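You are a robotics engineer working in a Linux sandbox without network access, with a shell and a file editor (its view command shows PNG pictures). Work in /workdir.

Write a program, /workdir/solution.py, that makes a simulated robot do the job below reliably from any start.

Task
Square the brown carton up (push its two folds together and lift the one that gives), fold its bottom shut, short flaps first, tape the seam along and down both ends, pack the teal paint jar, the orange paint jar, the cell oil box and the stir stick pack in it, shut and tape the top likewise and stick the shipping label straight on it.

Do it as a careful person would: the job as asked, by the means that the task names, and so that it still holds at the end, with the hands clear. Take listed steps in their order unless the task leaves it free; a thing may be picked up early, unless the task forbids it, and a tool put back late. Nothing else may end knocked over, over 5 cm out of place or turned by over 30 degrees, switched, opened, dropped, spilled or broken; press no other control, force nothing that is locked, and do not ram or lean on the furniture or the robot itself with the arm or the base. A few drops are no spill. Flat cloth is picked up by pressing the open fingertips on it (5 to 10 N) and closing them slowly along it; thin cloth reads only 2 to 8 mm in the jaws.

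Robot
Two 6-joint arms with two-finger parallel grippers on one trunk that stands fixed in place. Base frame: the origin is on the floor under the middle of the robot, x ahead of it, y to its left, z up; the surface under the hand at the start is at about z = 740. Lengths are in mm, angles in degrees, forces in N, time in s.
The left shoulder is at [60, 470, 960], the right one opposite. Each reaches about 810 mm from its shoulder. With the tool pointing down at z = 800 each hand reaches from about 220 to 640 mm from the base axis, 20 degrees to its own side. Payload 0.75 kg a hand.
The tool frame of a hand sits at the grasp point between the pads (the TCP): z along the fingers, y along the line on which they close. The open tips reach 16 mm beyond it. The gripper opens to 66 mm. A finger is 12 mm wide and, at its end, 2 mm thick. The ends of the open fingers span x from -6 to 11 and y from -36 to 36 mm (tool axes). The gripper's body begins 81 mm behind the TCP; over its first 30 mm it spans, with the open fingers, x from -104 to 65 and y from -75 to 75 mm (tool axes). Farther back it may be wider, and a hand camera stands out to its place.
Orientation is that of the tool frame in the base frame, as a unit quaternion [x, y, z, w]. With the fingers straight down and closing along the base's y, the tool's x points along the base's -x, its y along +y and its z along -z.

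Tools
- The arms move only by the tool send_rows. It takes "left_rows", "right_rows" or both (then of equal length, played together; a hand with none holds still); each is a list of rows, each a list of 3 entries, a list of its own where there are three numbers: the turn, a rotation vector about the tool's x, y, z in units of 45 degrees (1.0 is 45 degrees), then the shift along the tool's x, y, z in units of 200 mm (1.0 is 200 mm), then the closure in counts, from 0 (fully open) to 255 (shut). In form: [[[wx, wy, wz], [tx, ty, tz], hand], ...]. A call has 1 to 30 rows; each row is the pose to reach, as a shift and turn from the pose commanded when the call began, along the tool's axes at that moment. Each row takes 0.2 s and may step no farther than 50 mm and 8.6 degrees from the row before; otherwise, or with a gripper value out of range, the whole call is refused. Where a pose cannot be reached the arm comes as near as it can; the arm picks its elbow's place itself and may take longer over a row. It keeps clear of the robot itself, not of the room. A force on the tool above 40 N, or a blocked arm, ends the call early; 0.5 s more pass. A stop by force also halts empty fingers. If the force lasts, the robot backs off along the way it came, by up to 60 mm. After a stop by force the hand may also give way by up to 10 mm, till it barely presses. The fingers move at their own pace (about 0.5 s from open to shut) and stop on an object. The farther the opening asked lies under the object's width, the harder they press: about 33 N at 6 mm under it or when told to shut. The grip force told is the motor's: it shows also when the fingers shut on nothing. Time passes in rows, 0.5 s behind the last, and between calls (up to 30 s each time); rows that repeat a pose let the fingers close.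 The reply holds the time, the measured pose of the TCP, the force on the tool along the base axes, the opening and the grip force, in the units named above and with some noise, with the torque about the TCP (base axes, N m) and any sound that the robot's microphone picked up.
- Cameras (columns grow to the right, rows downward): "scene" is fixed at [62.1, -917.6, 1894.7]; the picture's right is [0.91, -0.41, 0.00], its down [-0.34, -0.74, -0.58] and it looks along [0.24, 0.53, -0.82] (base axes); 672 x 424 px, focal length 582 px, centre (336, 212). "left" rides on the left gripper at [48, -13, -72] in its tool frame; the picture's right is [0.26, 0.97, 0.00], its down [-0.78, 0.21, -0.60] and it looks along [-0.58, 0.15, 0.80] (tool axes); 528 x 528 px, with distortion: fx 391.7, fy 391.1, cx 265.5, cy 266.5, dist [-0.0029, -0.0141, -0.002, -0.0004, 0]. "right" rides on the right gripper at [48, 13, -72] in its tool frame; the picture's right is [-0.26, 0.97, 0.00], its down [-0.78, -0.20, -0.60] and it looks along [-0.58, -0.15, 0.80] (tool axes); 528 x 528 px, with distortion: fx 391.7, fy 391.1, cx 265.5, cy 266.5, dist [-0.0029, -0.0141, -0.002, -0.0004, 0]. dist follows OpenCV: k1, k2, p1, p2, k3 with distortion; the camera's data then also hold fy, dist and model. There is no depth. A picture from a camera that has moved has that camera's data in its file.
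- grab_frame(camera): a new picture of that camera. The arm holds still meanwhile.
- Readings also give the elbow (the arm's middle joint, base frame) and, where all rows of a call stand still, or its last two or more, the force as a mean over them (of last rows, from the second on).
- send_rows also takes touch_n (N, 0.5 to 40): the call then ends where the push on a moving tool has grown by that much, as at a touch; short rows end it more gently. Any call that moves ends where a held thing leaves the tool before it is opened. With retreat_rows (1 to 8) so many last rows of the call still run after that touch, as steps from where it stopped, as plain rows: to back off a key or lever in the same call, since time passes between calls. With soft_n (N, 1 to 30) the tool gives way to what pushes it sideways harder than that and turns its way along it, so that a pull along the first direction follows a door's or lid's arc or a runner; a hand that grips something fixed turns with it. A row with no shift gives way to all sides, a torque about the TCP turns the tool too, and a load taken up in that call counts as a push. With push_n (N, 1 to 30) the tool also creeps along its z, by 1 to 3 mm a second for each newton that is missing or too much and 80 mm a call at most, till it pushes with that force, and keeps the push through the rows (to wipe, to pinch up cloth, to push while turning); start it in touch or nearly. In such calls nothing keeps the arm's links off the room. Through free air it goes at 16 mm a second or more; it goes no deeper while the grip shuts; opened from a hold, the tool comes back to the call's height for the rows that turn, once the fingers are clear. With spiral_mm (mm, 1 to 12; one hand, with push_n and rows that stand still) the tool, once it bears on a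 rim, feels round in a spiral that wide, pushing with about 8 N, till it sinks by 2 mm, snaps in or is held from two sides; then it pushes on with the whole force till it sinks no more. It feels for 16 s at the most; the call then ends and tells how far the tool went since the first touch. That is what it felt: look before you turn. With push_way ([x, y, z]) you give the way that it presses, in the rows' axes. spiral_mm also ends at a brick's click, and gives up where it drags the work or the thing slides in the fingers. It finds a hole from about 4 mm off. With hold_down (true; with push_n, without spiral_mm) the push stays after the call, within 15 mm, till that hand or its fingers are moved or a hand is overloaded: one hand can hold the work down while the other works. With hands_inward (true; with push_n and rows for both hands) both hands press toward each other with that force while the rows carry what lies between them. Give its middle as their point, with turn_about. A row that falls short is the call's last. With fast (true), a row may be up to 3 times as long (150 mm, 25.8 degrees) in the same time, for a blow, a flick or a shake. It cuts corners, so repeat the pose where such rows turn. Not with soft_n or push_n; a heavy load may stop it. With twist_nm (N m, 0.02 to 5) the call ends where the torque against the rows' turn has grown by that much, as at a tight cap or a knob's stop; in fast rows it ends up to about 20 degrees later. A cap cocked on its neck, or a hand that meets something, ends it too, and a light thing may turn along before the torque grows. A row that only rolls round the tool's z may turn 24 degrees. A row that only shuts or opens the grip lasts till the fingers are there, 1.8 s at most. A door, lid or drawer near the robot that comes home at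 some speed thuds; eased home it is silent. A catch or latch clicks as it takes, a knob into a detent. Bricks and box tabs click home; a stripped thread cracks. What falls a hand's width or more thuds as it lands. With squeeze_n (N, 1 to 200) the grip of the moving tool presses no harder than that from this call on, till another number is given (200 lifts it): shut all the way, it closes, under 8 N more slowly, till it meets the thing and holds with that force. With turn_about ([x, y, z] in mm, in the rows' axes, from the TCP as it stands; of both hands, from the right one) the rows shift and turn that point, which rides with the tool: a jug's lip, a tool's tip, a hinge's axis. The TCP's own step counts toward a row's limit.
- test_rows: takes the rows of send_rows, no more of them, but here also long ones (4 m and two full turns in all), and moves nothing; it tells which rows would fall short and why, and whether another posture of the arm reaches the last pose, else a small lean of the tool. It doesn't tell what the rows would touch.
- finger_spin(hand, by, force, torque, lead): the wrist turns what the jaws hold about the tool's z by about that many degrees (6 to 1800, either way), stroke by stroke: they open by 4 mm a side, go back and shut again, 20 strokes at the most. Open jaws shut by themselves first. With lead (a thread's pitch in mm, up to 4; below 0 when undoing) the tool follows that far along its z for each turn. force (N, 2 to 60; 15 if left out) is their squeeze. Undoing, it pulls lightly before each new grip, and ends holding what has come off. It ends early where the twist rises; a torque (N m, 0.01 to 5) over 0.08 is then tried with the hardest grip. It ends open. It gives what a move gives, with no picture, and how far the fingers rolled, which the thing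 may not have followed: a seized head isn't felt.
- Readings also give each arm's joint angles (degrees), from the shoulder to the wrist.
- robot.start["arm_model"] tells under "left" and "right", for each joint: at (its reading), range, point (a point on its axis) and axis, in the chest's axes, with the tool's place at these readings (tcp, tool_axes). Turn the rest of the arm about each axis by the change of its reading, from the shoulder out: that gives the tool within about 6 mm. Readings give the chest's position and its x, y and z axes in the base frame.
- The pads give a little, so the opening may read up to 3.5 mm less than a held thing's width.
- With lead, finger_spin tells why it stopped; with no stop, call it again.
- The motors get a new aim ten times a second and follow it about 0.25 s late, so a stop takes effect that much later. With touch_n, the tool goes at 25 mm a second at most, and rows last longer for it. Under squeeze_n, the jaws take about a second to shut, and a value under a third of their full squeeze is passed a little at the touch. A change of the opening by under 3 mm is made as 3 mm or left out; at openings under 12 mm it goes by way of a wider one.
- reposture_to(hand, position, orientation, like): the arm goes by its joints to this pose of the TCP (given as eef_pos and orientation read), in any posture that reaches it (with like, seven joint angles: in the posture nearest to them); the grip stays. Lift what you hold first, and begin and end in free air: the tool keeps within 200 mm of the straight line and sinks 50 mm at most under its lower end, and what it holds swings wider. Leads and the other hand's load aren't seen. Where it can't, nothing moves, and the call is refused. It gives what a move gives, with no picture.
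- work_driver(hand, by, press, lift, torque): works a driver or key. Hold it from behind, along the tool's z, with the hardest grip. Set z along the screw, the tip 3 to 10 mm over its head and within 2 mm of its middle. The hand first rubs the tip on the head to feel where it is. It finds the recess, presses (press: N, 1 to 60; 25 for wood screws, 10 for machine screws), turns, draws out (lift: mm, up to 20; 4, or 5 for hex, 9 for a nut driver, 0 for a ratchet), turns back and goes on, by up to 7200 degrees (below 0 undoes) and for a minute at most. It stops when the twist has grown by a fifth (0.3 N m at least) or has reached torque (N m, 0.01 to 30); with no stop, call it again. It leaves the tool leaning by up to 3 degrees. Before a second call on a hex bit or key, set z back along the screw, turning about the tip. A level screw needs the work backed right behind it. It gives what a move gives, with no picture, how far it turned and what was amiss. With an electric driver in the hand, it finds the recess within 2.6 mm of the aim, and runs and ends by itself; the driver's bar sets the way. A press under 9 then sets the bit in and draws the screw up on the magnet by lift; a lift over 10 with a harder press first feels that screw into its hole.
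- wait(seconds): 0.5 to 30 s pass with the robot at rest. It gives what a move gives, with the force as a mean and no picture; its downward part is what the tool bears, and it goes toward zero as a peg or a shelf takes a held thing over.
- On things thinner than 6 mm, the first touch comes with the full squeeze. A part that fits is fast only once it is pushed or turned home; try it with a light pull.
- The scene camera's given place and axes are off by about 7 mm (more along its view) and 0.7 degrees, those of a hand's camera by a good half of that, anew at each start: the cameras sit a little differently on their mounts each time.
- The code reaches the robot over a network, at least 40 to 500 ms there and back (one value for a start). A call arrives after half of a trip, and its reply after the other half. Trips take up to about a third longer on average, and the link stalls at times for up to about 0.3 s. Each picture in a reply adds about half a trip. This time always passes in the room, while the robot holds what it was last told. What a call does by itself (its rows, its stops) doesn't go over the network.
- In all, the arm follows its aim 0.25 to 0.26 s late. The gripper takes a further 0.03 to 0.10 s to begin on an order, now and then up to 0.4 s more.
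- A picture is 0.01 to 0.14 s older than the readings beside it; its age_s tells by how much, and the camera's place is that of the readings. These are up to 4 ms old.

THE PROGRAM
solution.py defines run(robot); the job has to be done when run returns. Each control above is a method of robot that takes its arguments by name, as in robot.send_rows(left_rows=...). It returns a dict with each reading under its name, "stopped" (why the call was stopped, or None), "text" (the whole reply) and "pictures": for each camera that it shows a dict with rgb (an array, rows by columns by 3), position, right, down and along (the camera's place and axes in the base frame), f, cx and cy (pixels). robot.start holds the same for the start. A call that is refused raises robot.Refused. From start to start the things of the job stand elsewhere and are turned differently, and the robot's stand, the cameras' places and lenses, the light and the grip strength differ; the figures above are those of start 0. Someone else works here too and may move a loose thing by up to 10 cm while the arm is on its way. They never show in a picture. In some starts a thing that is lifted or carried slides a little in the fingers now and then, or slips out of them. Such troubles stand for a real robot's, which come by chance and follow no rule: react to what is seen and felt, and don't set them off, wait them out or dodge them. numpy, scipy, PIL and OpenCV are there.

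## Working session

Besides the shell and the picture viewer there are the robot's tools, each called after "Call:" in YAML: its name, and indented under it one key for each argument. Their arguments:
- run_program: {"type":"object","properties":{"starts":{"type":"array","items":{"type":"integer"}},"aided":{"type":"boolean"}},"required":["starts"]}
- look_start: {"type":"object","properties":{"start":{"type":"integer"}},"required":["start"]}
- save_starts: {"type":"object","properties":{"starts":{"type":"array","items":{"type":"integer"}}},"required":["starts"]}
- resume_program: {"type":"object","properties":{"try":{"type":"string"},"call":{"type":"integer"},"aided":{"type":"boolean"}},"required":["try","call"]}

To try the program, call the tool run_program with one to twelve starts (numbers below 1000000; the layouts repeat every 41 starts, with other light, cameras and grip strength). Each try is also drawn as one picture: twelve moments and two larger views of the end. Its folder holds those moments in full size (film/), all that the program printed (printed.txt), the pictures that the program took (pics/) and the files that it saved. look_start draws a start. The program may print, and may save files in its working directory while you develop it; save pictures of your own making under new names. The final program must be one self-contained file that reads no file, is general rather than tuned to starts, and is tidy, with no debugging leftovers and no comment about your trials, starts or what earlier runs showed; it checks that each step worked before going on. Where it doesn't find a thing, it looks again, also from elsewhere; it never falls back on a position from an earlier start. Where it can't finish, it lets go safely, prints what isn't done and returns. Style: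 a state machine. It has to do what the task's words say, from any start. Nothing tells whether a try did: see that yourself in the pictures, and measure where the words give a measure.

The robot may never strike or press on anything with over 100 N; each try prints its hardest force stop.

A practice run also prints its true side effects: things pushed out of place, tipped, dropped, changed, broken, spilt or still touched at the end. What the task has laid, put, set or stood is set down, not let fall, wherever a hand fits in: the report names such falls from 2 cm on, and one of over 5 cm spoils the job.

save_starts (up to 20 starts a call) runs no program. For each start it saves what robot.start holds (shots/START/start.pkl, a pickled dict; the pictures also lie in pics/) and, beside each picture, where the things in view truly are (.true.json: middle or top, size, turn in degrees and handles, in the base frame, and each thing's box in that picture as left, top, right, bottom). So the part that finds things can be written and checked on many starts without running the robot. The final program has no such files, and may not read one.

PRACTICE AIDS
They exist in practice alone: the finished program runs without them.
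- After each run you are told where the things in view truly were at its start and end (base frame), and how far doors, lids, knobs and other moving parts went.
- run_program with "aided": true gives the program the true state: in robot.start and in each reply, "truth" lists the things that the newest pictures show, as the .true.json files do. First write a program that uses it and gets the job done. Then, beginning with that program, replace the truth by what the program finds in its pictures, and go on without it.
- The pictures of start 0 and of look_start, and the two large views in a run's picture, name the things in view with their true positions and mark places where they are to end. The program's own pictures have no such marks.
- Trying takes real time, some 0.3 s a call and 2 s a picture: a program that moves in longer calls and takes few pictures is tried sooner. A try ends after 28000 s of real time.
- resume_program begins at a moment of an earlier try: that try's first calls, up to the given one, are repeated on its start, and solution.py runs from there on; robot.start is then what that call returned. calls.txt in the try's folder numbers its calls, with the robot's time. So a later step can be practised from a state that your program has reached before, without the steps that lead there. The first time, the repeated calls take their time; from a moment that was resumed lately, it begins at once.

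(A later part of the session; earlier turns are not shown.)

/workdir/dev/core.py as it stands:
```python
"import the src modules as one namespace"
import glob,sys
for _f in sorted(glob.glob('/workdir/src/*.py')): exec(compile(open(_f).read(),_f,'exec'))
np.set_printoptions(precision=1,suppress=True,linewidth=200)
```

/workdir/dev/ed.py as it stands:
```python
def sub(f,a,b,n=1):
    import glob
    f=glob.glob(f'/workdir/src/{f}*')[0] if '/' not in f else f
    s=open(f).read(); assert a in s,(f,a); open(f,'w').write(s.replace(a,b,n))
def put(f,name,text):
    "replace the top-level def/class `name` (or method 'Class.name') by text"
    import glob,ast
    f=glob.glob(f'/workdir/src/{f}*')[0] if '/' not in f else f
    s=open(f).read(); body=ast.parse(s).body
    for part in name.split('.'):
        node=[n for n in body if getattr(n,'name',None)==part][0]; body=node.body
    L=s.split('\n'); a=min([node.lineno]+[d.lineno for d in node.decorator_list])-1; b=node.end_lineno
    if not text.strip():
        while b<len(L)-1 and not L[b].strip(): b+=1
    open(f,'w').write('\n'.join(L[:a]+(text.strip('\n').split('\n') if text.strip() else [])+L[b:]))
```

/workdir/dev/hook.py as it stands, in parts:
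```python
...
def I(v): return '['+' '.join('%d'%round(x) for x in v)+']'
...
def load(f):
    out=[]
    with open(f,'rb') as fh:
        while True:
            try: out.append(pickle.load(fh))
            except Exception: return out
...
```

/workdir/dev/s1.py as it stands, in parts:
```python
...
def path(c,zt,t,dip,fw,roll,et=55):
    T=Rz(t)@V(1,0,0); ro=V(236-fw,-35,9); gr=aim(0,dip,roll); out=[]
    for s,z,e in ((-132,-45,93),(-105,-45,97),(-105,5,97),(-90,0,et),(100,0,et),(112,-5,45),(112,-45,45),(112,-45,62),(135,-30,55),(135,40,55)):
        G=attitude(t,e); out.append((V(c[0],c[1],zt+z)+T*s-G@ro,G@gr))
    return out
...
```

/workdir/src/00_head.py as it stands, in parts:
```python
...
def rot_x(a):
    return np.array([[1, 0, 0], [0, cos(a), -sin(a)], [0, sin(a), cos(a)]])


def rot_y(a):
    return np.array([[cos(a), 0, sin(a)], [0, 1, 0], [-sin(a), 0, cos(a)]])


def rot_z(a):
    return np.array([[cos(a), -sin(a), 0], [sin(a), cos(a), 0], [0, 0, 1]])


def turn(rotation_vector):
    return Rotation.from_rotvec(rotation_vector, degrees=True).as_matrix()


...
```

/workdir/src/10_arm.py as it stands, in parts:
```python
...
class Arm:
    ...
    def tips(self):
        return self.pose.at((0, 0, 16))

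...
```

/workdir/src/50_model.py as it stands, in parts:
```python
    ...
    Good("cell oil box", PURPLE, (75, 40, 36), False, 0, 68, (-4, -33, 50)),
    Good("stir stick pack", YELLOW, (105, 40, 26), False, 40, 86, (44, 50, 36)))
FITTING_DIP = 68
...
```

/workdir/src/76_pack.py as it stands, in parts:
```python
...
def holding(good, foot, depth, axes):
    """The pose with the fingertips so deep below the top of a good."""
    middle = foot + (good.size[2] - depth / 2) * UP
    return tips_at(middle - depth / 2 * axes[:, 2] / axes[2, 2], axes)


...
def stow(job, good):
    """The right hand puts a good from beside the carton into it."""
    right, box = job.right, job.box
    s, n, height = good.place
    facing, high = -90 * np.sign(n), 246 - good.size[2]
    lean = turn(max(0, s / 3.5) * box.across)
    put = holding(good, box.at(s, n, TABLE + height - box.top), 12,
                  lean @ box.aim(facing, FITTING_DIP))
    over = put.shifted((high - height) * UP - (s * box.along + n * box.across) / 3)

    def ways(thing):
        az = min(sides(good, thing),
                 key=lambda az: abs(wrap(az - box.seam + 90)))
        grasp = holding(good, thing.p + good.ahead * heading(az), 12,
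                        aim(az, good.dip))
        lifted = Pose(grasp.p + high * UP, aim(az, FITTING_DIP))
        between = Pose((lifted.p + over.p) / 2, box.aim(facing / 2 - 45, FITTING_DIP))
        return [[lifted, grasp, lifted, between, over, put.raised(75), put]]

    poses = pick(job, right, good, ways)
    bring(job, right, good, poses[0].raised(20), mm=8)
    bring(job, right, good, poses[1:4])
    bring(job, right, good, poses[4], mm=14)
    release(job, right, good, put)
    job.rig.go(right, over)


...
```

Call:
run_program:
  starts: [110,91,96,98,100,101,103,105,108,111]
  aided: true

```text
start 110: the program ran to its end; ended at 1775 s after 948 calls; force stops 0; side effects: none; picture: runs/129_start110/film.png
truly, at the start (base frame, mm): brown carton middle [461.0, -124.0, 742.0], turned -88.0 degrees; teal paint jar middle [490.0, 182.0, 769.0], turned -103.0 degrees; brown carton inside top [417.0, -126.0, 818.0], turned -88.0 degrees; orange paint jar middle [468.0, 85.0, 769.0], turned -103.0 degrees; cell oil box middle [395.0, 219.0, 766.0], turned -103.0 degrees; stir stick pack middle [373.0, 118.0, 761.0], turned -103.0 degrees; shipping label middle [621.0, 131.0, 815.0], turned -83.0 degrees; brown carton left bottom flap middle [375.0, -98.0, 748.0], turned to 0.0 degrees (shut 90.0, open 0.0); order board middle [425.0, 146.0, 744.0], turned -103.0 degrees; brown carton front bottom flap middle [372.0, -128.0, 742.0], turned to 0.0 degrees (shut 90.0, open 0.0); brown carton left wall middle [460.0, -94.0, 748.0], turned to 2.0 degrees (shut 90.0, open 0.0); brown carton back bottom flap middle [379.0, -278.0, 751.0], turned to 0.0 degrees (shut 90.0, open 0.0); brown carton right bottom flap middle [384.0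, -308.0, 744.0], turned to -0.0 degrees (shut 90.0, open 0.0); brown carton back wall middle [467.0, -274.0, 751.0], turned to 178.0 degrees (shut 90.0, open 0.0); brown carton left top flap middle [545.0, -91.0, 748.0], turned to 0.0 degrees (shut 90.0, open 0.0); brown carton front top flap middle [550.0, -121.0, 742.0], turned to 0.0 degrees (shut 90.0, open 0.0)
truly, at the end (base frame, mm): brown carton middle [454.0, -105.0, 792.0], turned -38.0 degrees; shipping label middle [425.0, -143.0, 845.0], turned -131.0 degrees; red tape gun middle [495.0, -511.0, 777.0], turned 2.0 degrees; brown carton back top flap middle [384.0, -197.0, 843.0], turned to 90.6 degrees (shut 90.0, open 0.0); tape gun board middle [484.0, -521.0, 744.0], turned -90.0 degrees; brown carton right top flap middle [461.0, -209.0, 835.0], turned to 96.2 degrees (shut 90.0, open 0.0); brown carton back wall middle [360.0, -227.0, 792.0], turned to 90.6 degrees (shut 90.0, open 0.0); brown carton right wall middle [491.0, -232.0, 792.0], turned to 89.4 degrees (shut 90.0, open 0.0); brown carton front top flap middle [430.0, -135.0, 843.0], turned to 90.5 degrees (shut 90.0, open 0.0)
truly, parts that move: brown carton left bottom flap turns from 90 (shut) to 0 (open) degrees: 0 at the start, 0 to 156.9 on the way, 89.7 at the end; brown carton front bottom flap turns from 90 (shut) to 0 (open) degrees: 0 at the start, -3.1 to 90.6 on the way, 90 at the end; brown carton left wall turns from 90 (shut) to 0 (open) degrees: 2 at the start, 2 to 135 on the way, 89.4 at the end; brown carton back bottom flap turns from 90 (shut) to 0 (open) degrees: 0 at the start, -16.9 to 90.7 on the way, 90 at the end; brown carton right bottom flap turns from 90 (shut) to 0 (open) degrees: -0 at the start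, -0 to 167.9 on the way, 89.7 at the end; brown carton back wall turns from 90 (shut) to 0 (open) degrees: 178 at the start, 45 to 178 on the way, 90.6 at the end; brown carton left top flap turns from 90 (shut) to 0 (open) degrees: 0 at the start, 0 to 149.4 on the way, 93.8 at the end; brown carton front top flap turns from 90 (shut) to 0 (open) degrees: 0 at the start, -1.4 to 90.7 on the way, 90.5 at the end

start 91: the program ran to its end; ended at 1747 s after 1005 calls; force stops 0; side effects: none; picture: runs/129_start91/film.png
truly, at the start (base frame, mm): brown carton middle [395.0, -256.0, 742.0], turned -62.0 degrees; teal paint jar middle [428.0, -37.0, 769.0], turned -177.0 degrees; brown carton inside top [356.0, -277.0, 818.0], turned -62.0 degrees; orange paint jar middle [328.0, -43.0, 769.0], turned -177.0 degrees; cell oil box middle [437.0, 64.0, 766.0], turned -177.0 degrees; stir stick pack middle [335.0, 58.0, 761.0], turned -177.0 degrees; shipping label middle [548.0, 16.0, 815.0], turned -82.0 degrees; brown carton left wall middle [381.0, -229.0, 748.0], turned to 2.0 degrees (shut 90.0, open 0.0); brown carton left bottom flap middle [306.0, -269.0, 748.0], turned to 0.0 degrees (shut 90.0, open 0.0); brown carton front bottom flap middle [317.0, -298.0, 742.0], turned to 0.0 degrees (shut 90.0, open 0.0); order board middle [375.0, 15.0, 744.0], turned -177.0 degrees; brown carton back wall middle [466.0, -388.0, 751.0], turned to 178.0 degrees (shut 90.0, open 0.0); brown carton left top flap middle [456.0, -189.0, 748.0], turned to 0.0 degrees (shut 90.0, open 0.0); brown carton back bottom flap middle [388.0, -430.0, 751.0], turned to 0.0 degrees (shut 90.0, open 0.0); brown carton front top flap middle [474.0, -213.0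, 742.0], turned to 0.0 degrees (shut 90.0, open 0.0); brown carton back top flap middle [545.0, -345.0, 751.0], turned to 0.0 degrees (shut 90.0, open 0.0)
truly, at the end (base frame, mm): brown carton middle [404.0, -174.0, 792.0], turned -36.0 degrees; shipping label middle [378.0, -210.0, 845.0], turned -126.0 degrees; brown carton back top flap middle [340.0, -270.0, 843.0], turned to 90.5 degrees (shut 90.0, open 0.0); brown carton right top flap middle [416.0, -279.0, 835.0], turned to 96.1 degrees (shut 90.0, open 0.0); brown carton back wall middle [317.0, -300.0, 792.0], turned to 91.7 degrees (shut 90.0, open 0.0); brown carton right wall middle [447.0, -300.0, 792.0], turned to 88.3 degrees (shut 90.0, open 0.0); brown carton front top flap middle [382.0, -205.0, 843.0], turned to 90.4 degrees (shut 90.0, open 0.0); brown carton left top flap middle [306.0, -196.0, 838.0], turned to 91.7 degrees (shut 90.0, open 0.0); red tape gun middle [482.0, -654.0, 777.0], turned -4.0 degrees; tape gun board middle [460.0, -666.0, 744.0], turned -97.0 degrees
truly, parts that move: brown carton left wall turns from 90 (shut) to 0 (open) degrees: 2 at the start, 2 to 135 on the way, 88.3 at the end; brown carton left bottom flap turns from 90 (shut) to 0 (open) degrees: 0 at the start, 0 to 160.6 on the way, 89.7 at the end; brown carton front bottom flap turns from 90 (shut) to 0 (open) degrees: 0 at the start, -2.6 to 90.5 on the way, 90 at the end; brown carton back wall turns from 90 (shut) to 0 (open) degrees: 178 at the start, 45 to 178 on the way, 91.7 at the end; brown carton left top flap turns from 90 (shut) to 0 (open) degrees: 0 at the start, 0 to 149.6 on the way, 91.7 at the end; brown carton back bottom flap turns from 90 (shut) to 0 (open) degrees: 0 at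 the start, -17.6 to 90.6 on the way, 90 at the end; brown carton front top flap turns from 90 (shut) to 0 (open) degrees: 0 at the start, -1.6 to 90.5 on the way, 90.4 at the end; brown carton back top flap turns from 90 (shut) to 0 (open) degrees: 0 at the start, -2.8 to 90.6 on the way, 90.5 at the end

start 96: the program ran to its end; ended at 999 s after 582 calls; force stops 0; side effects: order board was pushed out of place; kit orange was dropped, not set down; orange paint jar was let fall 13 cm into its place; picture: runs/129_start96/film.png
truly, at the start (base frame, mm): brown carton middle [401.0, -186.0, 742.0], turned -87.0 degrees; teal paint jar middle [439.0, 43.0, 769.0], turned -164.0 degrees; brown carton inside top [356.0, -189.0, 818.0], turned -87.0 degrees; orange paint jar middle [342.0, 16.0, 769.0], turned -164.0 degrees; cell oil box middle [426.0, 144.0, 766.0], turned -164.0 degrees; stir stick pack middle [327.0, 116.0, 761.0], turned -164.0 degrees; shipping label middle [565.0, 31.0, 815.0], turned -103.0 degrees; brown carton back wall middle [410.0, -335.0, 751.0], turned to 178.0 degrees (shut 90.0, open 0.0); brown carton back top flap middle [498.0, -330.0, 751.0], turned to 0.0 degrees (shut 90.0, open 0.0); order board middle [376.0, 83.0, 744.0], turned -164.0 degrees; brown carton back bottom flap middle [321.0, -341.0, 751.0], turned to 0.0 degrees (shut 90.0, open 0.0); brown carton front top flap middle [489.0, -180.0, 742.0], turned to 0.0 degrees (shut 90.0, open 0.0); brown carton left top flap middle [484.0, -151.0, 748.0], turned to 0.0 degrees (shut 90.0, open 0.0); brown carton left wall middle [399.0, -156.0, 748.0], turned to 2.0 degrees (shut 90.0, open 0.0); brown carton front bottom flap middle [312.0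, -191.0, 742.0], turned to 0.0 degrees (shut 90.0, open 0.0); brown carton left bottom flap middle [314.0, -161.0, 748.0], turned to 0.0 degrees (shut 90.0, open 0.0)
truly, at the end (base frame, mm): brown carton middle [418.0, -212.0, 792.0], turned -87.0 degrees; teal paint jar middle [386.0, -231.0, 767.0], turned -169.0 degrees; orange paint jar middle [333.0, -29.0, 761.0], turned -166.0 degrees; cell oil box middle [433.0, 204.0, 766.0], turned -168.0 degrees; stir stick pack middle [332.0, 183.0, 761.0], turned -167.0 degrees; shipping label middle [565.0, 31.0, 815.0], turned -103.0 degrees; brown carton right top flap middle [347.0, -325.0, 877.0], turned to 0.2 degrees (shut 90.0, open 0.0); brown carton back top flap middle [265.0, -226.0, 881.0], turned to 0.8 degrees (shut 90.0, open 0.0); brown carton front top flap middle [417.0, -212.0, 881.0], turned to 0.3 degrees (shut 90.0, open 0.0); red tape gun middle [430.0, -585.0, 777.0], turned 11.0 degrees; tape gun board middle [431.0, -595.0, 744.0], turned -82.0 degrees; brown carton right bottom flap middle [344.0, -288.0, 746.0], turned to 90.1 degrees (shut 90.0, open 0.0); brown carton back wall middle [265.0, -226.0, 792.0], turned to 91.8 degrees (shut 90.0, open 0.0); brown carton left top flap middle [335.0, -112.0, 877.0], turned to 0.0 degrees (shut 90.0, open 0.0)
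truly, parts that move: brown carton back wall turns from 90 (shut) to 0 (open) degrees: 178 at the start, 45 to 178 on the way, 91.8 at the end; brown carton back top flap turns from 90 (shut) to 0 (open) degrees: 0 at the start, 0 to 4.2 on the way, 0.8 at the end; brown carton back bottom flap turns from 90 (shut) to 0 (open) degrees: 0 at the start, -18.6 to 90.5 on the way, 90.4 at the end; brown carton front top flap turns from 90 (shut) to 0 (open) degrees: 0 at the start, -1.4 to 2.6 on the way, 0.3 at the end; brown carton left top flap turns from 90 (shut) to 0 (open) degrees: 0 at the start, 0 to 0 on the way, 0 at the end; brown carton left wall turns from 90 (shut) to 0 (open) degrees: 2 at the start, 2 to 135 on the way, 88.2 at the end; brown carton front bottom flap turns from 90 (shut) to 0 (open) degrees: 0 at the start, -2 to 90.4 on the way, 90.3 at the end; brown carton left bottom flap turns from 90 (shut) to 0 (open) degrees: 0 at the start, 0 to 160.4 on the way, 90.8 at the end

start 98: the program ran to its end; ended at 1715 s after 917 calls; force stops 0; side effects: none; picture: runs/129_start98/film.png
truly, at the start (base frame, mm): brown carton middle [468.0, -153.0, 742.0], turned -79.0 degrees; teal paint jar middle [484.0, 148.0, 769.0], turned -104.0 degrees; brown carton inside top [424.0, -161.0, 818.0], turned -79.0 degrees; orange paint jar middle [460.0, 51.0, 769.0], turned -104.0 degrees; cell oil box middle [391.0, 187.0, 766.0], turned -104.0 degrees; stir stick pack middle [366.0, 87.0, 761.0], turned -104.0 degrees; shipping label middle [603.0, 58.0, 815.0], turned -96.0 degrees; order board middle [419.0, 113.0, 744.0], turned -104.0 degrees; brown carton left bottom flap middle [378.0, -139.0, 748.0], turned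 to 0.0 degrees (shut 90.0, open 0.0); brown carton front bottom flap middle [380.0, -170.0, 742.0], turned to 0.0 degrees (shut 90.0, open 0.0); brown carton left wall middle [462.0, -123.0, 748.0], turned to 2.0 degrees (shut 90.0, open 0.0); brown carton back bottom flap middle [409.0, -317.0, 751.0], turned to 0.0 degrees (shut 90.0, open 0.0); brown carton left top flap middle [545.0, -107.0, 748.0], turned to 0.0 degrees (shut 90.0, open 0.0); brown carton front top flap middle [555.0, -136.0, 742.0], turned to 0.0 degrees (shut 90.0, open 0.0); brown carton back wall middle [496.0, -300.0, 751.0], turned to 178.0 degrees (shut 90.0, open 0.0); label feeder middle [628.0, 56.0, 777.0], turned -96.0 degrees
truly, at the end (base frame, mm): brown carton middle [456.0, -104.0, 792.0], turned -38.0 degrees; shipping label middle [430.0, -140.0, 845.0], turned -130.0 degrees; brown carton back top flap middle [386.0, -196.0, 843.0], turned to 90.6 degrees (shut 90.0, open 0.0); red tape gun middle [525.0, -523.0, 777.0], turned 15.0 degrees; brown carton right top flap middle [464.0, -207.0, 835.0], turned to 96.8 degrees (shut 90.0, open 0.0); tape gun board middle [520.0, -532.0, 744.0], turned -78.0 degrees; brown carton right wall middle [494.0, -230.0, 792.0], turned to 89.8 degrees (shut 90.0, open 0.0); brown carton front top flap middle [433.0, -134.0, 843.0], turned to 90.6 degrees (shut 90.0, open 0.0)
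truly, parts that move: brown carton left bottom flap turns from 90 (shut) to 0 (open) degrees: 0 at the start, 0 to 157.3 on the way, 89.7 at the end; brown carton front bottom flap turns from 90 (shut) to 0 (open) degrees: 0 at the start, -3.2 to 90.7 on the way, 90 at the end; brown carton left wall turns from 90 (shut) to 0 (open) degrees: 2 at the start, 2 to 135 on the way, 89.8 at the end; brown carton back bottom flap turns from 90 (shut) to 0 (open) degrees: 0 at the start, -16.7 to 90.7 on the way, 90 at the end; brown carton left top flap turns from 90 (shut) to 0 (open) degrees: 0 at the start, 0 to 149.6 on the way, 94.4 at the end; brown carton front top flap turns from 90 (shut) to 0 (open) degrees: 0 at the start, -1.8 to 90.7 on the way, 90.6 at the end; brown carton back wall turns from 90 (shut) to 0 (open) degrees: 178 at the start, 45 to 178 on the way, 90.2 at the end; brown carton back top flap turns from 90 (shut) to 0 (open) degrees: 0 at the start, -3.2 to 90.7 on the way, 90.6 at the end

start 100: the program ran to its end; ended at 1617 s after 912 calls; force stops 0; side effects: none; picture: runs/129_start100/film.png
truly, at the start (base frame, mm): brown carton middle [467.0, -205.0, 742.0], turned -98.0 degrees; teal paint jar middle [495.0, 137.0, 769.0], turned -99.0 degrees; brown carton inside top [423.0, -199.0, 818.0], turned -98.0 degrees; orange paint jar middle [479.0, 38.0, 769.0], turned -99.0 degrees; cell oil box middle [399.0, 168.0, 766.0], turned -99.0 degrees; stir stick pack middle [382.0, 66.0, 761.0], turned -99.0 degrees; shipping label middle [593.0, 88.0, 815.0], turned -91.0 degrees; brown carton left bottom flap middle [388.0, -163.0, 748.0], turned to 0.0 degrees (shut 90.0, open 0.0); brown carton front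 bottom flap middle [379.0, -193.0, 742.0], turned to 0.0 degrees (shut 90.0, open 0.0); brown carton left wall middle [472.0, -176.0, 748.0], turned to 2.0 degrees (shut 90.0, open 0.0); brown carton back bottom flap middle [358.0, -341.0, 751.0], turned to 0.0 degrees (shut 90.0, open 0.0); brown carton back wall middle [445.0, -354.0, 751.0], turned to 178.0 degrees (shut 90.0, open 0.0); brown carton left top flap middle [556.0, -188.0, 748.0], turned to 0.0 degrees (shut 90.0, open 0.0); brown carton front top flap middle [555.0, -218.0, 742.0], turned to 0.0 degrees (shut 90.0, open 0.0); brown carton back top flap middle [533.0, -367.0, 751.0], turned to 0.0 degrees (shut 90.0, open 0.0); order board middle [433.0, 97.0, 744.0], turned -99.0 degrees
truly, at the end (base frame, mm): brown carton middle [461.0, -111.0, 792.0], turned -39.0 degrees; shipping label middle [431.0, -146.0, 845.0], turned -132.0 degrees; brown carton back top flap middle [387.0, -200.0, 843.0], turned to 90.4 degrees (shut 90.0, open 0.0); red tape gun middle [510.0, -610.0, 777.0], turned -17.0 degrees; tape gun board middle [504.0, -617.0, 744.0], turned -109.0 degrees; brown carton front top flap middle [437.0, -141.0, 843.0], turned to 90.5 degrees (shut 90.0, open 0.0); brown carton left top flap middle [359.0, -128.0, 838.0], turned to 92.2 degrees (shut 90.0, open 0.0)
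truly, parts that move: brown carton left bottom flap turns from 90 (shut) to 0 (open) degrees: 0 at the start, 0 to 161.1 on the way, 89.7 at the end; brown carton front bottom flap turns from 90 (shut) to 0 (open) degrees: 0 at the start, -2.5 to 90.6 on the way, 90 at the end; brown carton left wall turns from 90 (shut) to 0 (open) degrees: 2 at the start, 2 to 135 on the way, 90.7 at the end; brown carton back bottom flap turns from 90 (shut) to 0 (open) degrees: 0 at the start, -17.6 to 90.6 on the way, 90 at the end; brown carton back wall turns from 90 (shut) to 0 (open) degrees: 178 at the start, 45 to 178 on the way, 89.3 at the end; brown carton left top flap turns from 90 (shut) to 0 (open) degrees: 0 at the start, 0 to 150.1 on the way, 92.2 at the end; brown carton front top flap turns from 90 (shut) to 0 (open) degrees: 0 at the start, -1.6 to 90.6 on the way, 90.5 at the end; brown carton back top flap turns from 90 (shut) to 0 (open) degrees: 0 at the start, -1.8 to 90.5 on the way, 90.4 at the end

start 101: the program ran to its end; ended at 1703 s after 995 calls; force stops 0; side effects: none; picture: runs/129_start101/film.png
truly, at the start (base frame, mm): teal paint jar middle [314.0, 132.0, 769.0], turned -2.0 degrees; brown carton inside top [359.0, -246.0, 818.0], turned -57.0 degrees; orange paint jar middle [414.0, 129.0, 769.0], turned -2.0 degrees; cell oil box middle [297.0, 33.0, 766.0], turned -2.0 degrees; stir stick pack middle [399.0, 30.0, 761.0], turned -2.0 degrees; shipping label middle [569.0, 5.0, 815.0], turned -77.0 degrees; order board middle [363.0, 76.0, 744.0], turned -2.0 degrees; brown carton left bottom flap middle [309.0, -243.0, 748.0], turned to 0.0 degrees (shut 90.0, open 0.0); brown carton left wall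 middle [380.0, -197.0, 748.0], turned to 2.0 degrees (shut 90.0, open 0.0); label feeder middle [594.0, 11.0, 777.0], turned -77.0 degrees; brown carton front bottom flap middle [322.0, -271.0, 742.0], turned to 0.0 degrees (shut 90.0, open 0.0); brown carton left top flap middle [451.0, -150.0, 748.0], turned to 0.0 degrees (shut 90.0, open 0.0); brown carton front top flap middle [471.0, -173.0, 742.0], turned to 0.0 degrees (shut 90.0, open 0.0); brown carton back bottom flap middle [404.0, -396.0, 751.0], turned to 0.0 degrees (shut 90.0, open 0.0); brown carton back wall middle [479.0, -347.0, 751.0], turned to 178.0 degrees (shut 90.0, open 0.0); rumpled yellow t-shirt middle [607.0, 233.0, 776.0], its own corners (two of the hem, then the upper outer ends) [[607.0, 313.0, 742.0], [618.0, 240.0, 742.0], [515.0, 186.0, 741.0], [690.0, 288.0, 741.0]], the middle of its top edge [594.0, 151.0, 745.0], 19% lying open
truly, at the end (base frame, mm): brown carton middle [404.0, -108.0, 792.0], turned -39.0 degrees; shipping label middle [377.0, -142.0, 845.0], turned -129.0 degrees; red tape gun middle [445.0, -587.0, 777.0], turned 26.0 degrees; brown carton back top flap middle [333.0, -199.0, 843.0], turned to 90.6 degrees (shut 90.0, open 0.0); tape gun board middle [445.0, -600.0, 744.0], turned -66.0 degrees; brown carton back wall middle [309.0, -229.0, 792.0], turned to 90.6 degrees (shut 90.0, open 0.0); brown carton front top flap middle [380.0, -138.0, 843.0], turned to 90.5 degrees (shut 90.0, open 0.0)
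truly, parts that move: brown carton left bottom flap turns from 90 (shut) to 0 (open) degrees: 0 at the start, 0 to 159.5 on the way, 89.7 at the end; brown carton left wall turns from 90 (shut) to 0 (open) degrees: 2 at the start, 2 to 135 on the way, 89.4 at the end; brown carton front bottom flap turns from 90 (shut) to 0 (open) degrees: 0 at the start, -2.5 to 90.4 on the way, 90 at the end; brown carton left top flap turns from 90 (shut) to 0 (open) degrees: 0 at the start, 0 to 150 on the way, 93.3 at the end; brown carton front top flap turns from 90 (shut) to 0 (open) degrees: 0 at the start, -1.5 to 90.6 on the way, 90.5 at the end; brown carton back bottom flap turns from 90 (shut) to 0 (open) degrees: 0 at the start, -17.9 to 90.5 on the way, 90 at the end; brown carton back wall turns from 90 (shut) to 0 (open) degrees: 178 at the start, 45 to 178 on the way, 90.6 at the end; brown carton back top flap turns from 90 (shut) to 0 (open) degrees: 0 at the start, -1 to 90.7 on the way, 90.6 at the end

start 103: the program ran to its end; ended at 1530 s after 869 calls; force stops 0; side effects: none; picture: runs/129_start103/film.png
truly, at the start (base frame, mm): brown carton middle [341.0, -152.0, 742.0], turned -71.0 degrees; teal paint jar middle [418.0, 189.0, 769.0], turned -106.0 degrees; brown carton inside top [299.0, -167.0, 818.0], turned -71.0 degrees; orange paint jar middle [391.0, 93.0, 769.0], turned -106.0 degrees; cell oil box middle [326.0, 231.0, 766.0], turned -106.0 degrees; stir stick pack middle [298.0, 132.0, 761.0], turned -106.0 degrees; shipping label middle [565.0, 13.0, 815.0], turned -122.0 degrees; brown carton back top flap middle [474.0, -265.0, 751.0], turned to 0.0 degrees (shut 90.0, open 0.0); brown carton back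 wall middle [390.0, -294.0, 751.0], turned to 178.0 degrees (shut 90.0, open 0.0); brown carton right top flap middle [480.0, -295.0, 744.0], turned to -0.0 degrees (shut 90.0, open 0.0); brown carton right wall middle [400.0, -323.0, 744.0], turned to 2.0 degrees (shut 90.0, open 0.0); brown carton front top flap middle [425.0, -124.0, 742.0], turned to 0.0 degrees (shut 90.0, open 0.0); brown carton left top flap middle [412.0, -96.0, 748.0], turned to 0.0 degrees (shut 90.0, open 0.0); brown carton left wall middle [332.0, -124.0, 748.0], turned to 2.0 degrees (shut 90.0, open 0.0); brown carton back bottom flap middle [306.0, -323.0, 751.0], turned to 0.0 degrees (shut 90.0, open 0.0); brown carton right bottom flap middle [319.0, -350.0, 744.0], turned to -0.0 degrees (shut 90.0, open 0.0)
truly, at the end (base frame, mm): brown carton middle [408.0, -106.0, 792.0], turned -38.0 degrees; shipping label middle [380.0, -144.0, 845.0], turned -132.0 degrees; brown carton right top flap middle [415.0, -210.0, 836.0], turned to 95.2 degrees (shut 90.0, open 0.0); red tape gun middle [457.0, -607.0, 777.0], turned -14.0 degrees; brown carton back top flap middle [338.0, -198.0, 843.0], turned to 90.6 degrees (shut 90.0, open 0.0); tape gun board middle [447.0, -612.0, 744.0], turned -107.0 degrees; brown carton back wall middle [315.0, -228.0, 792.0], turned to 90.7 degrees (shut 90.0, open 0.0); brown carton right wall middle [445.0, -233.0, 792.0], turned to 89.3 degrees (shut 90.0, open 0.0); brown carton front top flap middle [385.0, -136.0, 843.0], turned to 90.5 degrees (shut 90.0, open 0.0)
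truly, parts that move: brown carton back top flap turns from 90 (shut) to 0 (open) degrees: 0 at the start, -2.2 to 90.6 on the way, 90.6 at the end; brown carton back wall turns from 90 (shut) to 0 (open) degrees: 178 at the start, 45 to 178 on the way, 90.7 at the end; brown carton right top flap turns from 90 (shut) to 0 (open) degrees: -0 at the start, -0 to 170.7 on the way, 95.2 at the end; brown carton right wall turns from 90 (shut) to 0 (open) degrees: 2 at the start, 2 to 135 on the way, 89.3 at the end; brown carton front top flap turns from 90 (shut) to 0 (open) degrees: 0 at the start, -1.8 to 90.6 on the way, 90.5 at the end; brown carton left top flap turns from 90 (shut) to 0 (open) degrees: 0 at the start, 0 to 149.4 on the way, 93.2 at the end; brown carton left wall turns from 90 (shut) to 0 (open) degrees: 2 at the start, 2 to 135 on the way, 89.3 at the end; brown carton back bottom flap turns from 90 (shut) to 0 (open) degrees: 0 at the start, -17.6 to 90.6 on the way, 90 at the end

start 105: the program ran to its end; ended at 1572 s after 904 calls; force stops 0; side effects: kit label is still touched; picture: runs/129_start105/film.png
truly, at the start (base frame, mm): brown carton middle [400.0, -217.0, 742.0], turned -90.0 degrees; teal paint jar middle [435.0, 69.0, 769.0], turned -177.0 degrees; brown carton inside top [355.0, -217.0, 818.0], turned -90.0 degrees; orange paint jar middle [335.0, 63.0, 769.0], turned -177.0 degrees; cell oil box middle [444.0, 169.0, 766.0], turned -177.0 degrees; stir stick pack middle [342.0, 164.0, 761.0], turned -177.0 degrees; shipping label middle [554.0, 3.0, 815.0], turned -90.0 degrees; order board middle [382.0, 121.0, 744.0], turned -177.0 degrees; brown carton left wall middle [400.0, -187.0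, 748.0], turned to 2.0 degrees (shut 90.0, open 0.0); brown carton left bottom flap middle [315.0, -187.0, 748.0], turned to 0.0 degrees (shut 90.0, open 0.0); brown carton front bottom flap middle [311.0, -217.0, 742.0], turned to 0.0 degrees (shut 90.0, open 0.0); brown carton left top flap middle [485.0, -187.0, 748.0], turned to 0.0 degrees (shut 90.0, open 0.0); brown carton front top flap middle [489.0, -217.0, 742.0], turned to 0.0 degrees (shut 90.0, open 0.0); brown carton back wall middle [400.0, -367.0, 751.0], turned to 178.0 degrees (shut 90.0, open 0.0); brown carton back bottom flap middle [311.0, -367.0, 751.0], turned to 0.0 degrees (shut 90.0, open 0.0); brown carton back top flap middle [489.0, -367.0, 751.0], turned to 0.0 degrees (shut 90.0, open 0.0)
truly, at the end (base frame, mm): brown carton middle [407.0, -107.0, 792.0], turned -40.0 degrees; shipping label middle [373.0, 490.0, 1062.0], turned 153.0 degrees; brown carton right top flap middle [411.0, -210.0, 836.0], turned to 95.1 degrees (shut 90.0, open 0.0); brown carton back top flap middle [334.0, -196.0, 843.0], turned to 90.6 degrees (shut 90.0, open 0.0); red tape gun middle [445.0, -618.0, 777.0], turned 3.0 degrees; brown carton right wall middle [441.0, -234.0, 792.0], turned to 89.6 degrees (shut 90.0, open 0.0); brown carton back wall middle [310.0, -226.0, 792.0], turned to 90.4 degrees (shut 90.0, open 0.0); tape gun board middle [440.0, -627.0, 744.0], turned -90.0 degrees; brown carton front top flap middle [383.0, -136.0, 843.0], turned to 90.6 degrees (shut 90.0, open 0.0)
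truly, parts that move: brown carton left wall turns from 90 (shut) to 0 (open) degrees: 2 at the start, 2 to 135 on the way, 89.6 at the end; brown carton left bottom flap turns from 90 (shut) to 0 (open) degrees: 0 at the start, 0 to 161 on the way, 89.7 at the end; brown carton front bottom flap turns from 90 (shut) to 0 (open) degrees: 0 at the start, -2.8 to 90.6 on the way, 90 at the end; brown carton left top flap turns from 90 (shut) to 0 (open) degrees: 0 at the start, 0 to 149.7 on the way, 94 at the end; brown carton front top flap turns from 90 (shut) to 0 (open) degrees: 0 at the start, -1.9 to 90.7 on the way, 90.6 at the end; brown carton back wall turns from 90 (shut) to 0 (open) degrees: 178 at the start, 45 to 178 on the way, 90.4 at the end; brown carton back bottom flap turns from 90 (shut) to 0 (open) degrees: 0 at the start, -19 to 90.7 on the way, 90 at the end; brown carton back top flap turns from 90 (shut) to 0 (open) degrees: 0 at the start, -2.2 to 90.6 on the way, 90.6 at the end

start 108: the program ran to its end; ended at 1765 s after 919 calls; force stops 0; side effects: none; picture: runs/129_start108/film.png
truly, at the start (base frame, mm): teal paint jar middle [430.0, 126.0, 769.0], turned -98.0 degrees; brown carton inside top [319.0, -248.0, 818.0], turned -96.0 degrees; orange paint jar middle [416.0, 27.0, 769.0], turned -98.0 degrees; cell oil box middle [333.0, 155.0, 766.0], turned -98.0 degrees; stir stick pack middle [319.0, 53.0, 761.0], turned -98.0 degrees; shipping label middle [542.0, 1.0, 815.0], turned -89.0 degrees; order board middle [369.0, 84.0, 744.0], turned -98.0 degrees; brown carton left wall middle [366.0, -222.0, 748.0], turned to 2.0 degrees (shut 90.0, open 0.0); brown carton left bottom flap middle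 [282.0, -214.0, 748.0], turned to 0.0 degrees (shut 90.0, open 0.0); brown carton left top flap middle [451.0, -231.0, 748.0], turned to 0.0 degrees (shut 90.0, open 0.0); label feeder middle [568.0, 1.0, 777.0], turned -89.0 degrees; brown carton front bottom flap middle [275.0, -243.0, 742.0], turned to 0.0 degrees (shut 90.0, open 0.0); brown carton front top flap middle [452.0, -261.0, 742.0], turned to 0.0 degrees (shut 90.0, open 0.0); brown carton back wall middle [348.0, -401.0, 751.0], turned to 178.0 degrees (shut 90.0, open 0.0); brown carton back bottom flap middle [260.0, -392.0, 751.0], turned to 0.0 degrees (shut 90.0, open 0.0); brown carton back top flap middle [436.0, -410.0, 751.0], turned to 0.0 degrees (shut 90.0, open 0.0)
truly, at the end (base frame, mm): brown carton middle [404.0, -115.0, 792.0], turned -37.0 degrees; shipping label middle [377.0, -153.0, 845.0], turned -128.0 degrees; brown carton right top flap middle [413.0, -219.0, 836.0], turned to 95.4 degrees (shut 90.0, open 0.0); brown carton back top flap middle [336.0, -209.0, 843.0], turned to 90.5 degrees (shut 90.0, open 0.0); red tape gun middle [456.0, -608.0, 777.0], turned -8.0 degrees; tape gun board middle [449.0, -620.0, 744.0], turned -100.0 degrees; brown carton front top flap middle [381.0, -146.0, 843.0], turned to 90.4 degrees (shut 90.0, open 0.0); brown carton left top flap middle [304.0, -135.0, 838.0], turned to 92.0 degrees (shut 90.0, open 0.0)
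truly, parts that move: brown carton left wall turns from 90 (shut) to 0 (open) degrees: 2 at the start, 2 to 135 on the way, 88.8 at the end; brown carton left bottom flap turns from 90 (shut) to 0 (open) degrees: 0 at the start, 0 to 162.6 on the way, 89.7 at the end; brown carton left top flap turns from 90 (shut) to 0 (open) degrees: 0 at the start, 0 to 150 on the way, 92 at the end; brown carton front bottom flap turns from 90 (shut) to 0 (open) degrees: 0 at the start, -3 to 90.5 on the way, 90 at the end; brown carton front top flap turns from 90 (shut) to 0 (open) degrees: 0 at the start, -1.4 to 90.5 on the way, 90.4 at the end; brown carton back wall turns from 90 (shut) to 0 (open) degrees: 178 at the start, 45 to 178 on the way, 91.2 at the end; brown carton back bottom flap turns from 90 (shut) to 0 (open) degrees: 0 at the start, -16.8 to 90.5 on the way, 90 at the end; brown carton back top flap turns from 90 (shut) to 0 (open) degrees: 0 at the start, -1.9 to 90.6 on the way, 90.5 at the end

start 111: the program ran to its end; ended at 2141 s after 943 calls; force stops 0; side effects: none; picture: runs/129_start111/film.png
truly, at the start (base frame, mm): brown carton middle [422.0, -131.0, 742.0], turned -79.0 degrees; teal paint jar middle [474.0, 173.0, 769.0], turned -94.0 degrees; brown carton inside top [378.0, -139.0, 818.0], turned -79.0 degrees; orange paint jar middle [466.0, 73.0, 769.0], turned -94.0 degrees; cell oil box middle [375.0, 196.0, 766.0], turned -94.0 degrees; stir stick pack middle [367.0, 93.0, 761.0], turned -94.0 degrees; shipping label middle [583.0, 100.0, 815.0], turned -108.0 degrees; order board middle [415.0, 127.0, 744.0], turned -94.0 degrees; brown carton left bottom flap middle [333.0, -118.0, 748.0],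 turned to 0.0 degrees (shut 90.0, open 0.0); brown carton left wall middle [416.0, -101.0, 748.0], turned to 2.0 degrees (shut 90.0, open 0.0); brown carton front bottom flap middle [335.0, -148.0, 742.0], turned to 0.0 degrees (shut 90.0, open 0.0); label feeder middle [608.0, 92.0, 777.0], turned -108.0 degrees; brown carton left top flap middle [500.0, -85.0, 748.0], turned to 0.0 degrees (shut 90.0, open 0.0); brown carton front top flap middle [509.0, -114.0, 742.0], turned to 0.0 degrees (shut 90.0, open 0.0); brown carton back bottom flap middle [364.0, -295.0, 751.0], turned to 0.0 degrees (shut 90.0, open 0.0); brown carton back wall middle [451.0, -278.0, 751.0], turned to 178.0 degrees (shut 90.0, open 0.0)
truly, at the end (base frame, mm): brown carton middle [454.0, -103.0, 792.0], turned -37.0 degrees; shipping label middle [428.0, -141.0, 845.0], turned -131.0 degrees; red tape gun middle [484.0, -500.0, 777.0], turned 1.0 degrees; brown carton back top flap middle [384.0, -196.0, 843.0], turned to 90.6 degrees (shut 90.0, open 0.0); tape gun board middle [477.0, -509.0, 744.0], turned -90.0 degrees; brown carton right top flap middle [463.0, -207.0, 833.0], turned to 99.0 degrees (shut 90.0, open 0.0); brown carton back wall middle [361.0, -226.0, 792.0], turned to 90.2 degrees (shut 90.0, open 0.0); brown carton right wall middle [492.0, -229.0, 792.0], turned to 89.8 degrees (shut 90.0, open 0.0); brown carton front top flap middle [431.0, -134.0, 843.0], turned to 90.6 degrees (shut 90.0, open 0.0); brown carton left top flap middle [353.0, -123.0, 837.0], turned to 93.7 degrees (shut 90.0, open 0.0)
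truly, parts that move: brown carton left bottom flap turns from 90 (shut) to 0 (open) degrees: 0 at the start, 0 to 164.3 on the way, 89.7 at the end; brown carton left wall turns from 90 (shut) to 0 (open) degrees: 2 at the start, 2 to 135 on the way, 89.8 at the end; brown carton front bottom flap turns from 90 (shut) to 0 (open) degrees: 0 at the start, -2.2 to 90.8 on the way, 90 at the end; brown carton left top flap turns from 90 (shut) to 0 (open) degrees: 0 at the start, 0 to 149.8 on the way, 93.7 at the end; brown carton front top flap turns from 90 (shut) to 0 (open) degrees: 0 at the start, -1.5 to 90.7 on the way, 90.6 at the end; brown carton back bottom flap turns from 90 (shut) to 0 (open) degrees: 0 at the start, -18.9 to 90.8 on the way, 90 at the end; brown carton back wall turns from 90 (shut) to 0 (open) degrees: 178 at the start, 45 to 178 on the way, 90.2 at the end; brown carton right bottom flap turns from 90 (shut) to 0 (open) degrees: -0 at the start, -0 to 168 on the way, 89.7 at the end
```

```bash
cd /workdir; for d in runs/129_*; do echo "$d $(grep 'cal ag' $d/log.txt)"; grep -E 'TROUBLE|FAILED|SHORT|thud|STOPPED' $d/log.txt | cut -c1-150; done; cd dev; python3 p.py 129
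```

```text
runs/129_start100   cal agree 0.87 sd 0.02 level [-2.  -0.1  0.5]
! TROUBLE 185 fold bottom short flaps: out of the left arm's reach ['72:87', '72:19', '65:35', '25:50']
runs/129_start101   cal agree 0.84 sd 0.02 level [-3.   0.5  0.1]
! TROUBLE 239 fold bottom short flaps: a short flap does not go in far enough ['72:93', '72:78', '00:25']
! TROUBLE 779 fold top long flaps: a long flap does not give ['72:181', '72:169', '00:25']
runs/129_start103   cal agree 0.84 sd 0.02 level [-2.   0.1  0.2]
runs/129_start105   cal agree 0.85 sd 0.02 level [-0.5  0.1  0. ]
! TROUBLE 826 stick label: the label seems to have moved ['78:83', '78:55', '65:113']
! TROUBLE 869 press label: the label on the carton is not to be seen ['78:101', '78:94', '65:95', '00:25']
! TROUBLE 885 press label: the label on the carton is not to be seen ['78:101', '78:94', '65:95', '00:25']
! TROUBLE 901 press label: the label on the carton is not to be seen ['78:101', '78:94', '65:95', '00:25']
runs/129_start108   cal agree 0.84 sd 0.02 level [ 0.5 -0.2  0. ]
runs/129_start110   cal agree 0.84 sd 0.02 level [ 3.   0.  -0.1]
    STOPPED 532 stopped in row 8 (left hand): the held thing left the tool; the commanded pose is now the measured o
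! TROUBLE 534 pack cell oil: stopped in row 8 (left hand): the held thing left the tool; the commanded pose is now the measured one ['76:194', '76:155
! TROUBLE 554 pack cell oil: the cell oil box seems to have moved ['76:194', '76:153', '76:107', '65:113']
runs/129_start111   cal agree 0.85 sd 0.02 level [-0.5  0.1  0.3]
    STOPPED 311 stopped in row 8 (right hand): the held thing left the tool; the commanded pose is now the measured 
! TROUBLE 313 tape bottom: stopped in row 8 (right hand): the held thing left the tool; the commanded pose is now the measured one ['74:165', '74:48',
runs/129_start91   cal agree 0.83 sd 0.02 level [-4.   0.1  0.5]
! TROUBLE 461 pack teal jar: the teal paint jar seems to have moved ['76:195', '76:181', '76:107', '65:113']
runs/129_start96   cal agree 0.85 sd 0.02 level [ 2.  -0.1  0.1]
! TROUBLE 158 stand up: the opened carton seems to have moved ['70:157', '65:113']
    heard 499 thud
    STOPPED 499 stopped in row 9 (right hand): the held thing left the tool; the commanded pose is now the measured 
! TROUBLE 501 pack orange jar: stopped in row 9 (right hand): the held thing left the tool; the commanded pose is now the measured one ['76:195', '76:
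    STOPPED 526 stopped in row 7 (left hand): the held thing left the tool; the commanded pose is now the measured o
! TROUBLE 528 pack orange jar: stopped in row 7 (left hand): the held thing left the tool; the commanded pose is now the measured one ['76:194', '76:1
    heard 575 thud
    STOPPED 575 stopped in row 10 (right hand): the held thing left the tool; the commanded pose is now the measured
! TROUBLE 577 pack orange jar: stopped in row 10 (right hand): the held thing left the tool; the commanded pose is now the measured one ['76:195', '76
runs/129_start98   cal agree 0.86 sd 0.02 level [ 4.5 -0.3 -0.2]
100 t[-15 45 3 6] o[-16 -27 3 6] c[-4 -31 45 6 0] s[47 18 7 0 -5] est[-2 3]
101 t[-14 44 3 6] o[-14 -28 3 5] c[-2 -32 45 5 -1] s[48 18 7 0 -6] est[-2 3]
103 t[-16 46 2 7] o[-15 -30 3 7] c[-5 -34 45 6 -1] s[47 18 8 1 -6] est[-1 2]
105 t[-15 44 3 8] o[-15 -30 3 8] c[-5 -34 45 8 -1] s[46 18 8 1 -6] est[-2 1]
108 t[-16 43 3 6] o[-15 -27 3 6] c[-4 -33 45 6 0] s[49 20 7 0 -6] est[0 1]
110 t[-16 46 3 6] o[-15 -31 3 7] c[-3 -34 45 6 -1] s[46 20 8 0 -5] est[-2 4]
111 t[-15 44 3 10] o[-14 -26 3 10] c[-6 -34 45 9 1] s[48 20 9 2 -6] est[-1 1]
t91 t[-15 42 2 6] o[-12 -28 3 5] c[-4 -32 45 5 0] s[48 19 7 0 -6] est[0 -2]
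t98 t[-16 42 2 8] o[-16 -29 3 7] c[-5 -32 45 7 -2] s[47 21 8 2 -7] est[-3 3]
```

```bash
cd /workdir/dev && python3 - <<'E'
from ed import *
sub('76','''    lean = turn(max(0, s / 3.5) * box.across)
    put = holding(good, box.at(s, n, TABLE + height - box.top), 12,
                  lean @ box.aim(facing, FITTING_DIP))
''','''    put = holding(good, box.at(s, n, TABLE + height - box.top), 12,
                  rot_z(box.seam + facing) @ rot_y(FITTING_DIP - good.dip)
                  @ rot_x(max(0, s / 3.5)) @ aim(0, good.dip))
''')
sub('50','(44, 50, 36)','(41, 50, 36)')
E
python3 p.py 129_start96 478 582 | cut -c1-130 | awk '$1<503 || ($1>520 && $1<530) || $1>566'; grep -A12 '^#522' ../runs/129_start96/log.txt | cut -c1-120
```

```text
478 r[-83 -157 292] F[0 1 -5] g66 t[-14 44 3 6] o[208 1 25 0]
479 r[-83 -157 292] F[0 1 -4] g66 t[-14 44 3 6] o[206 2 24 0]
480 r[-83 -157 292] F[-1 1 -4] g66 t[-14 44 3 6] o[207 2 12 0]
481 r[-83 -157 292] F[0 2 -4] g66 t[-14 44 3 6] o[208 0 0 1]
482 r[-83 -157 292] F[0 1 -5] g66 t[-14 44 3 6] o[208 0 0 0]
483 r[-83 -157 292] F[1 2 -4] g66 t[-14 44 3 6] o[208 0 0 0]
484 r[-83 -157 292] F[1 1 -4] g66 t[-14 44 3 6] o[208 0 0 0]
485 r[-83 -157 292] F[1 2 -5] g66 t[-14 44 3 6] o[208 0 0 0]
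486 r[131 -75 89] F[-7 -4 -1] g66 t[-14 44 3 6] o[208 0 0 0]
489 r[206 1 129] F[-10 -5 -3] g66 t[-14 44 3 6] o[208 0 0 0]
490 r[207 1 -30] F[2 0 4] g66 t[-14 44 3 6] o[208 0 0 0]
491 r[207 3 -32] F[-7 -3 2] g66 t[-14 44 3 6] o[208 0 0 0]
493 r[208 1 -49] F[2 0 2] g66 t[-14 44 3 6] o[208 0 0 0]
494 r[207 2 -63] F[1 0 3] g66 t[-14 44 3 6] o[208 0 0 0]
495 r[206 1 -79] F[-5 -2 3] g66 t[-14 44 3 6] o[208 0 0 0]
496 r[209 2 -76] F[9 3 0] g53 t[-14 44 3 6] o[209 0 0 0]
497 r[209 2 -76] F[9 5 -1] g53 t[-14 44 3 6] o[209 0 0 0]
498 r[207 1 -57] F[1 0 -7] g53 t[-14 44 3 6] o[207 -1 19 1]
501 r[208 1 76] F[-1 0 -2] g0 t[-14 44 3 6] o[225 11 0 0]
502 r[208 1 76] F[-1 0 -2] g0 t[-14 44 3 6] o[225 11 0 0]
521 r[-83 -156 292] F[1 2 -4] g66 t[-14 44 3 6] o[225 11 0 0]
522 r[-83 -156 292] F[1 1 -4] g66 t[-14 44 3 6] o[225 11 0 0]
523 r[-83 -156 292] F[0 1 -3] g66 t[-14 44 3 6] o[225 11 0 0]
524 r[-83 -156 292] F[1 2 -2] g66 t[-14 44 3 6] o[223 10 0 0]
525 r[-83 -156 292] F[1 2 -4] g66 t[-14 44 3 6] o[224 9 0 0]
528 r[-83 -156 292] F[1 0 1] g66 t[-14 44 3 6] o[231 8 0 0]
529 r[-83 -156 292] F[0 1 2] g66 t[-14 44 3 6] o[231 8 0 0]
567 r[204 4 -30] F[3 0 2] g66 t[-14 44 3 6] o[205 2 0 0]
569 r[205 4 -47] F[2 1 3] g66 t[-14 44 3 6] o[205 2 0 0]
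570 r[204 3 -62] F[1 1 3] g66 t[-14 44 3 6] o[205 2 0 0]
571 r[203 5 -76] F[1 0 3] g66 t[-14 44 3 6] o[205 2 0 0]
572 r[204 5 -77] F[-9 -4 1] g53 t[-14 44 3 6] o[205 2 0 0]
573 r[205 5 -77] F[-10 -4 2] g53 t[-14 44 3 6] o[205 2 0 0]
574 r[205 4 -56] F[4 1 -7] g53 t[-14 44 3 6] o[205 1 21 0]
577 r[202 3 106] F[-1 0 -3] g0 t[-14 44 3 6] o[190 1 0 0]
578 r[202 3 106] F[0 -1 -3] g0 t[-14 44 3 6] o[190 1 0 0]
579 r[203 4 106] F[8 4 3] g12 t[-14 44 3 6] o[190 1 0 0]
580 r[-252 16 267] F[0 7 4] g12 t[-14 44 3 6] o[190 1 0 0]
582 r[-252 16 267] F[0 7 3] g12 t[-14 44 3 6] o[190 1 0 0]
#522 l [344 9 774] e[-1 3 -2] F[-3 5 3] g66 W88 B:90,90,90,-
#523 l [345 6 763] e[1 0 1] F[-1 1 3] g66 W88 B:90,90,90,-
#524 l [344 4 762] e[0 -2 0] F[-1 2 1] g52 W88 B:90,90,90,-
#525 l [344 5 762] e[0 -1 0] F[-5 10 0] g52 W88 B:90,90,90,-
    STOPPED 526 stopped in row 7 (left hand): the held thing left the tool; the commanded pose is now the measured o
#528 l [343 6 816] e[0 -1 0] F[6 -11 -1] g0 W88 B:90,90,90,-
! TROUBLE 528 pack orange jar: stopped in row 7 (left hand): the held thing left the tool; the commanded pose is now the
#529 l [343 6 816] e[0 0 0] F[2 -4 -3] g12 W88 B:90,90,90,-
#530 r [194 -309 1138] e[0 0 0] F[0 2 3] g66 W88 B:90,90,90,-
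#531 r [374 -469 1112] e[0 1 -1] F[0 1 3] g66 W88 B:90,-,90,-
#532 l [343 7 866] e[0 1 -1] F[1 0 -6] g12 W88 B:90,-,90,-
#533 l [375 469 1115] e[-1 -1 -1] F[7 -1 5] g12 W88 B:-,90,-,-
    [('teal', '[-13 38]', 743.0, 6, -169), ('oran', '[232 4]', 740.0, 0, -167)] W88 B:-,90,-,-
```

```bash
cd /workdir/dev && cat > sl.py <<'E'
"sl.py RUNGLOB: how far goods slid in the fingers"
from hook import *
for d in sorted(sum([glob.glob(f'/workdir/runs/{x}*') for x in sys.argv[1].split(',')],[])):
    if not os.path.exists(d+'/states.bin'): continue
    out=[]; cur={}
    for n,k,v in load(d+'/states.bin'):
        if n<380: continue
        try: j,_,T,_=pickle.loads(v)
        except Exception: break
        st=getattr(j,'state','')
        if not st.startswith('pack'): continue
        g=[g for g in GOODS if g.name[:4]==st[5:9]][0]; t=T.get(g.name)
        for a in j.rig.arms:
            if t and t['n']==n and abs(a.gap-g.size[1])<3.5 and a.grip==255: cur.setdefault(a.name,[]).append(t['centre'][2]+g.size[2]/2-a.tips[2])
            elif a.name in cur and (a.grip!=255 or a.gap<20):
                x=cur.pop(a.name)
                if (x[0]-min(x)>4.5 and not(a.name=='right' and 'stir' in st)) or a.gap<20: out.append(f'{n}:{a.name[0]}{g.name[0]}'+I(x)+'LOST'*(a.gap<20))
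    if out: print(d[14:],*out)
E
python3 sl.py '11[0-9]_,12[0-9]_'; grep -h -B3 'held thing left' ../runs/1[12]*/log.txt | grep -c STOPPED; grep 'STOPPED.*held thing' ../runs/1[012]*/log.txt | cut -c8-85
```

```text
9
/114_start46/log.txt:    STOPPED 428 stopped in row 13 (right hand): the held 
/119_start115/log.txt:    STOPPED 1091 stopped in row 14 (right hand): the hel
/119_start83/log.txt:    STOPPED 475 stopped in row 6 (left hand): the held th
/123_start110/log.txt:    STOPPED 573 stopped in row 5 (right hand): the held 
/129_start110/log.txt:    STOPPED 532 stopped in row 8 (left hand): the held t
/129_start111/log.txt:    STOPPED 311 stopped in row 8 (right hand): the held 
/129_start96/log.txt:    STOPPED 499 stopped in row 9 (right hand): the held t
/129_start96/log.txt:    STOPPED 526 stopped in row 7 (left hand): the held th
/129_start96/log.txt:    STOPPED 575 stopped in row 10 (right hand): the held Traceback (most recent call last):
  File "/workdir/dev/sl.py", line 12, in <module>
    g=[g for g in GOODS if g.name[:4]==st[5:9]][0]; t=T.get(g.name)
      ~~~~~~~~~~~~~~~~~~~~~~~~~~~~~~~~~~~~~~~~~^^^
IndexError: list index out of range
```

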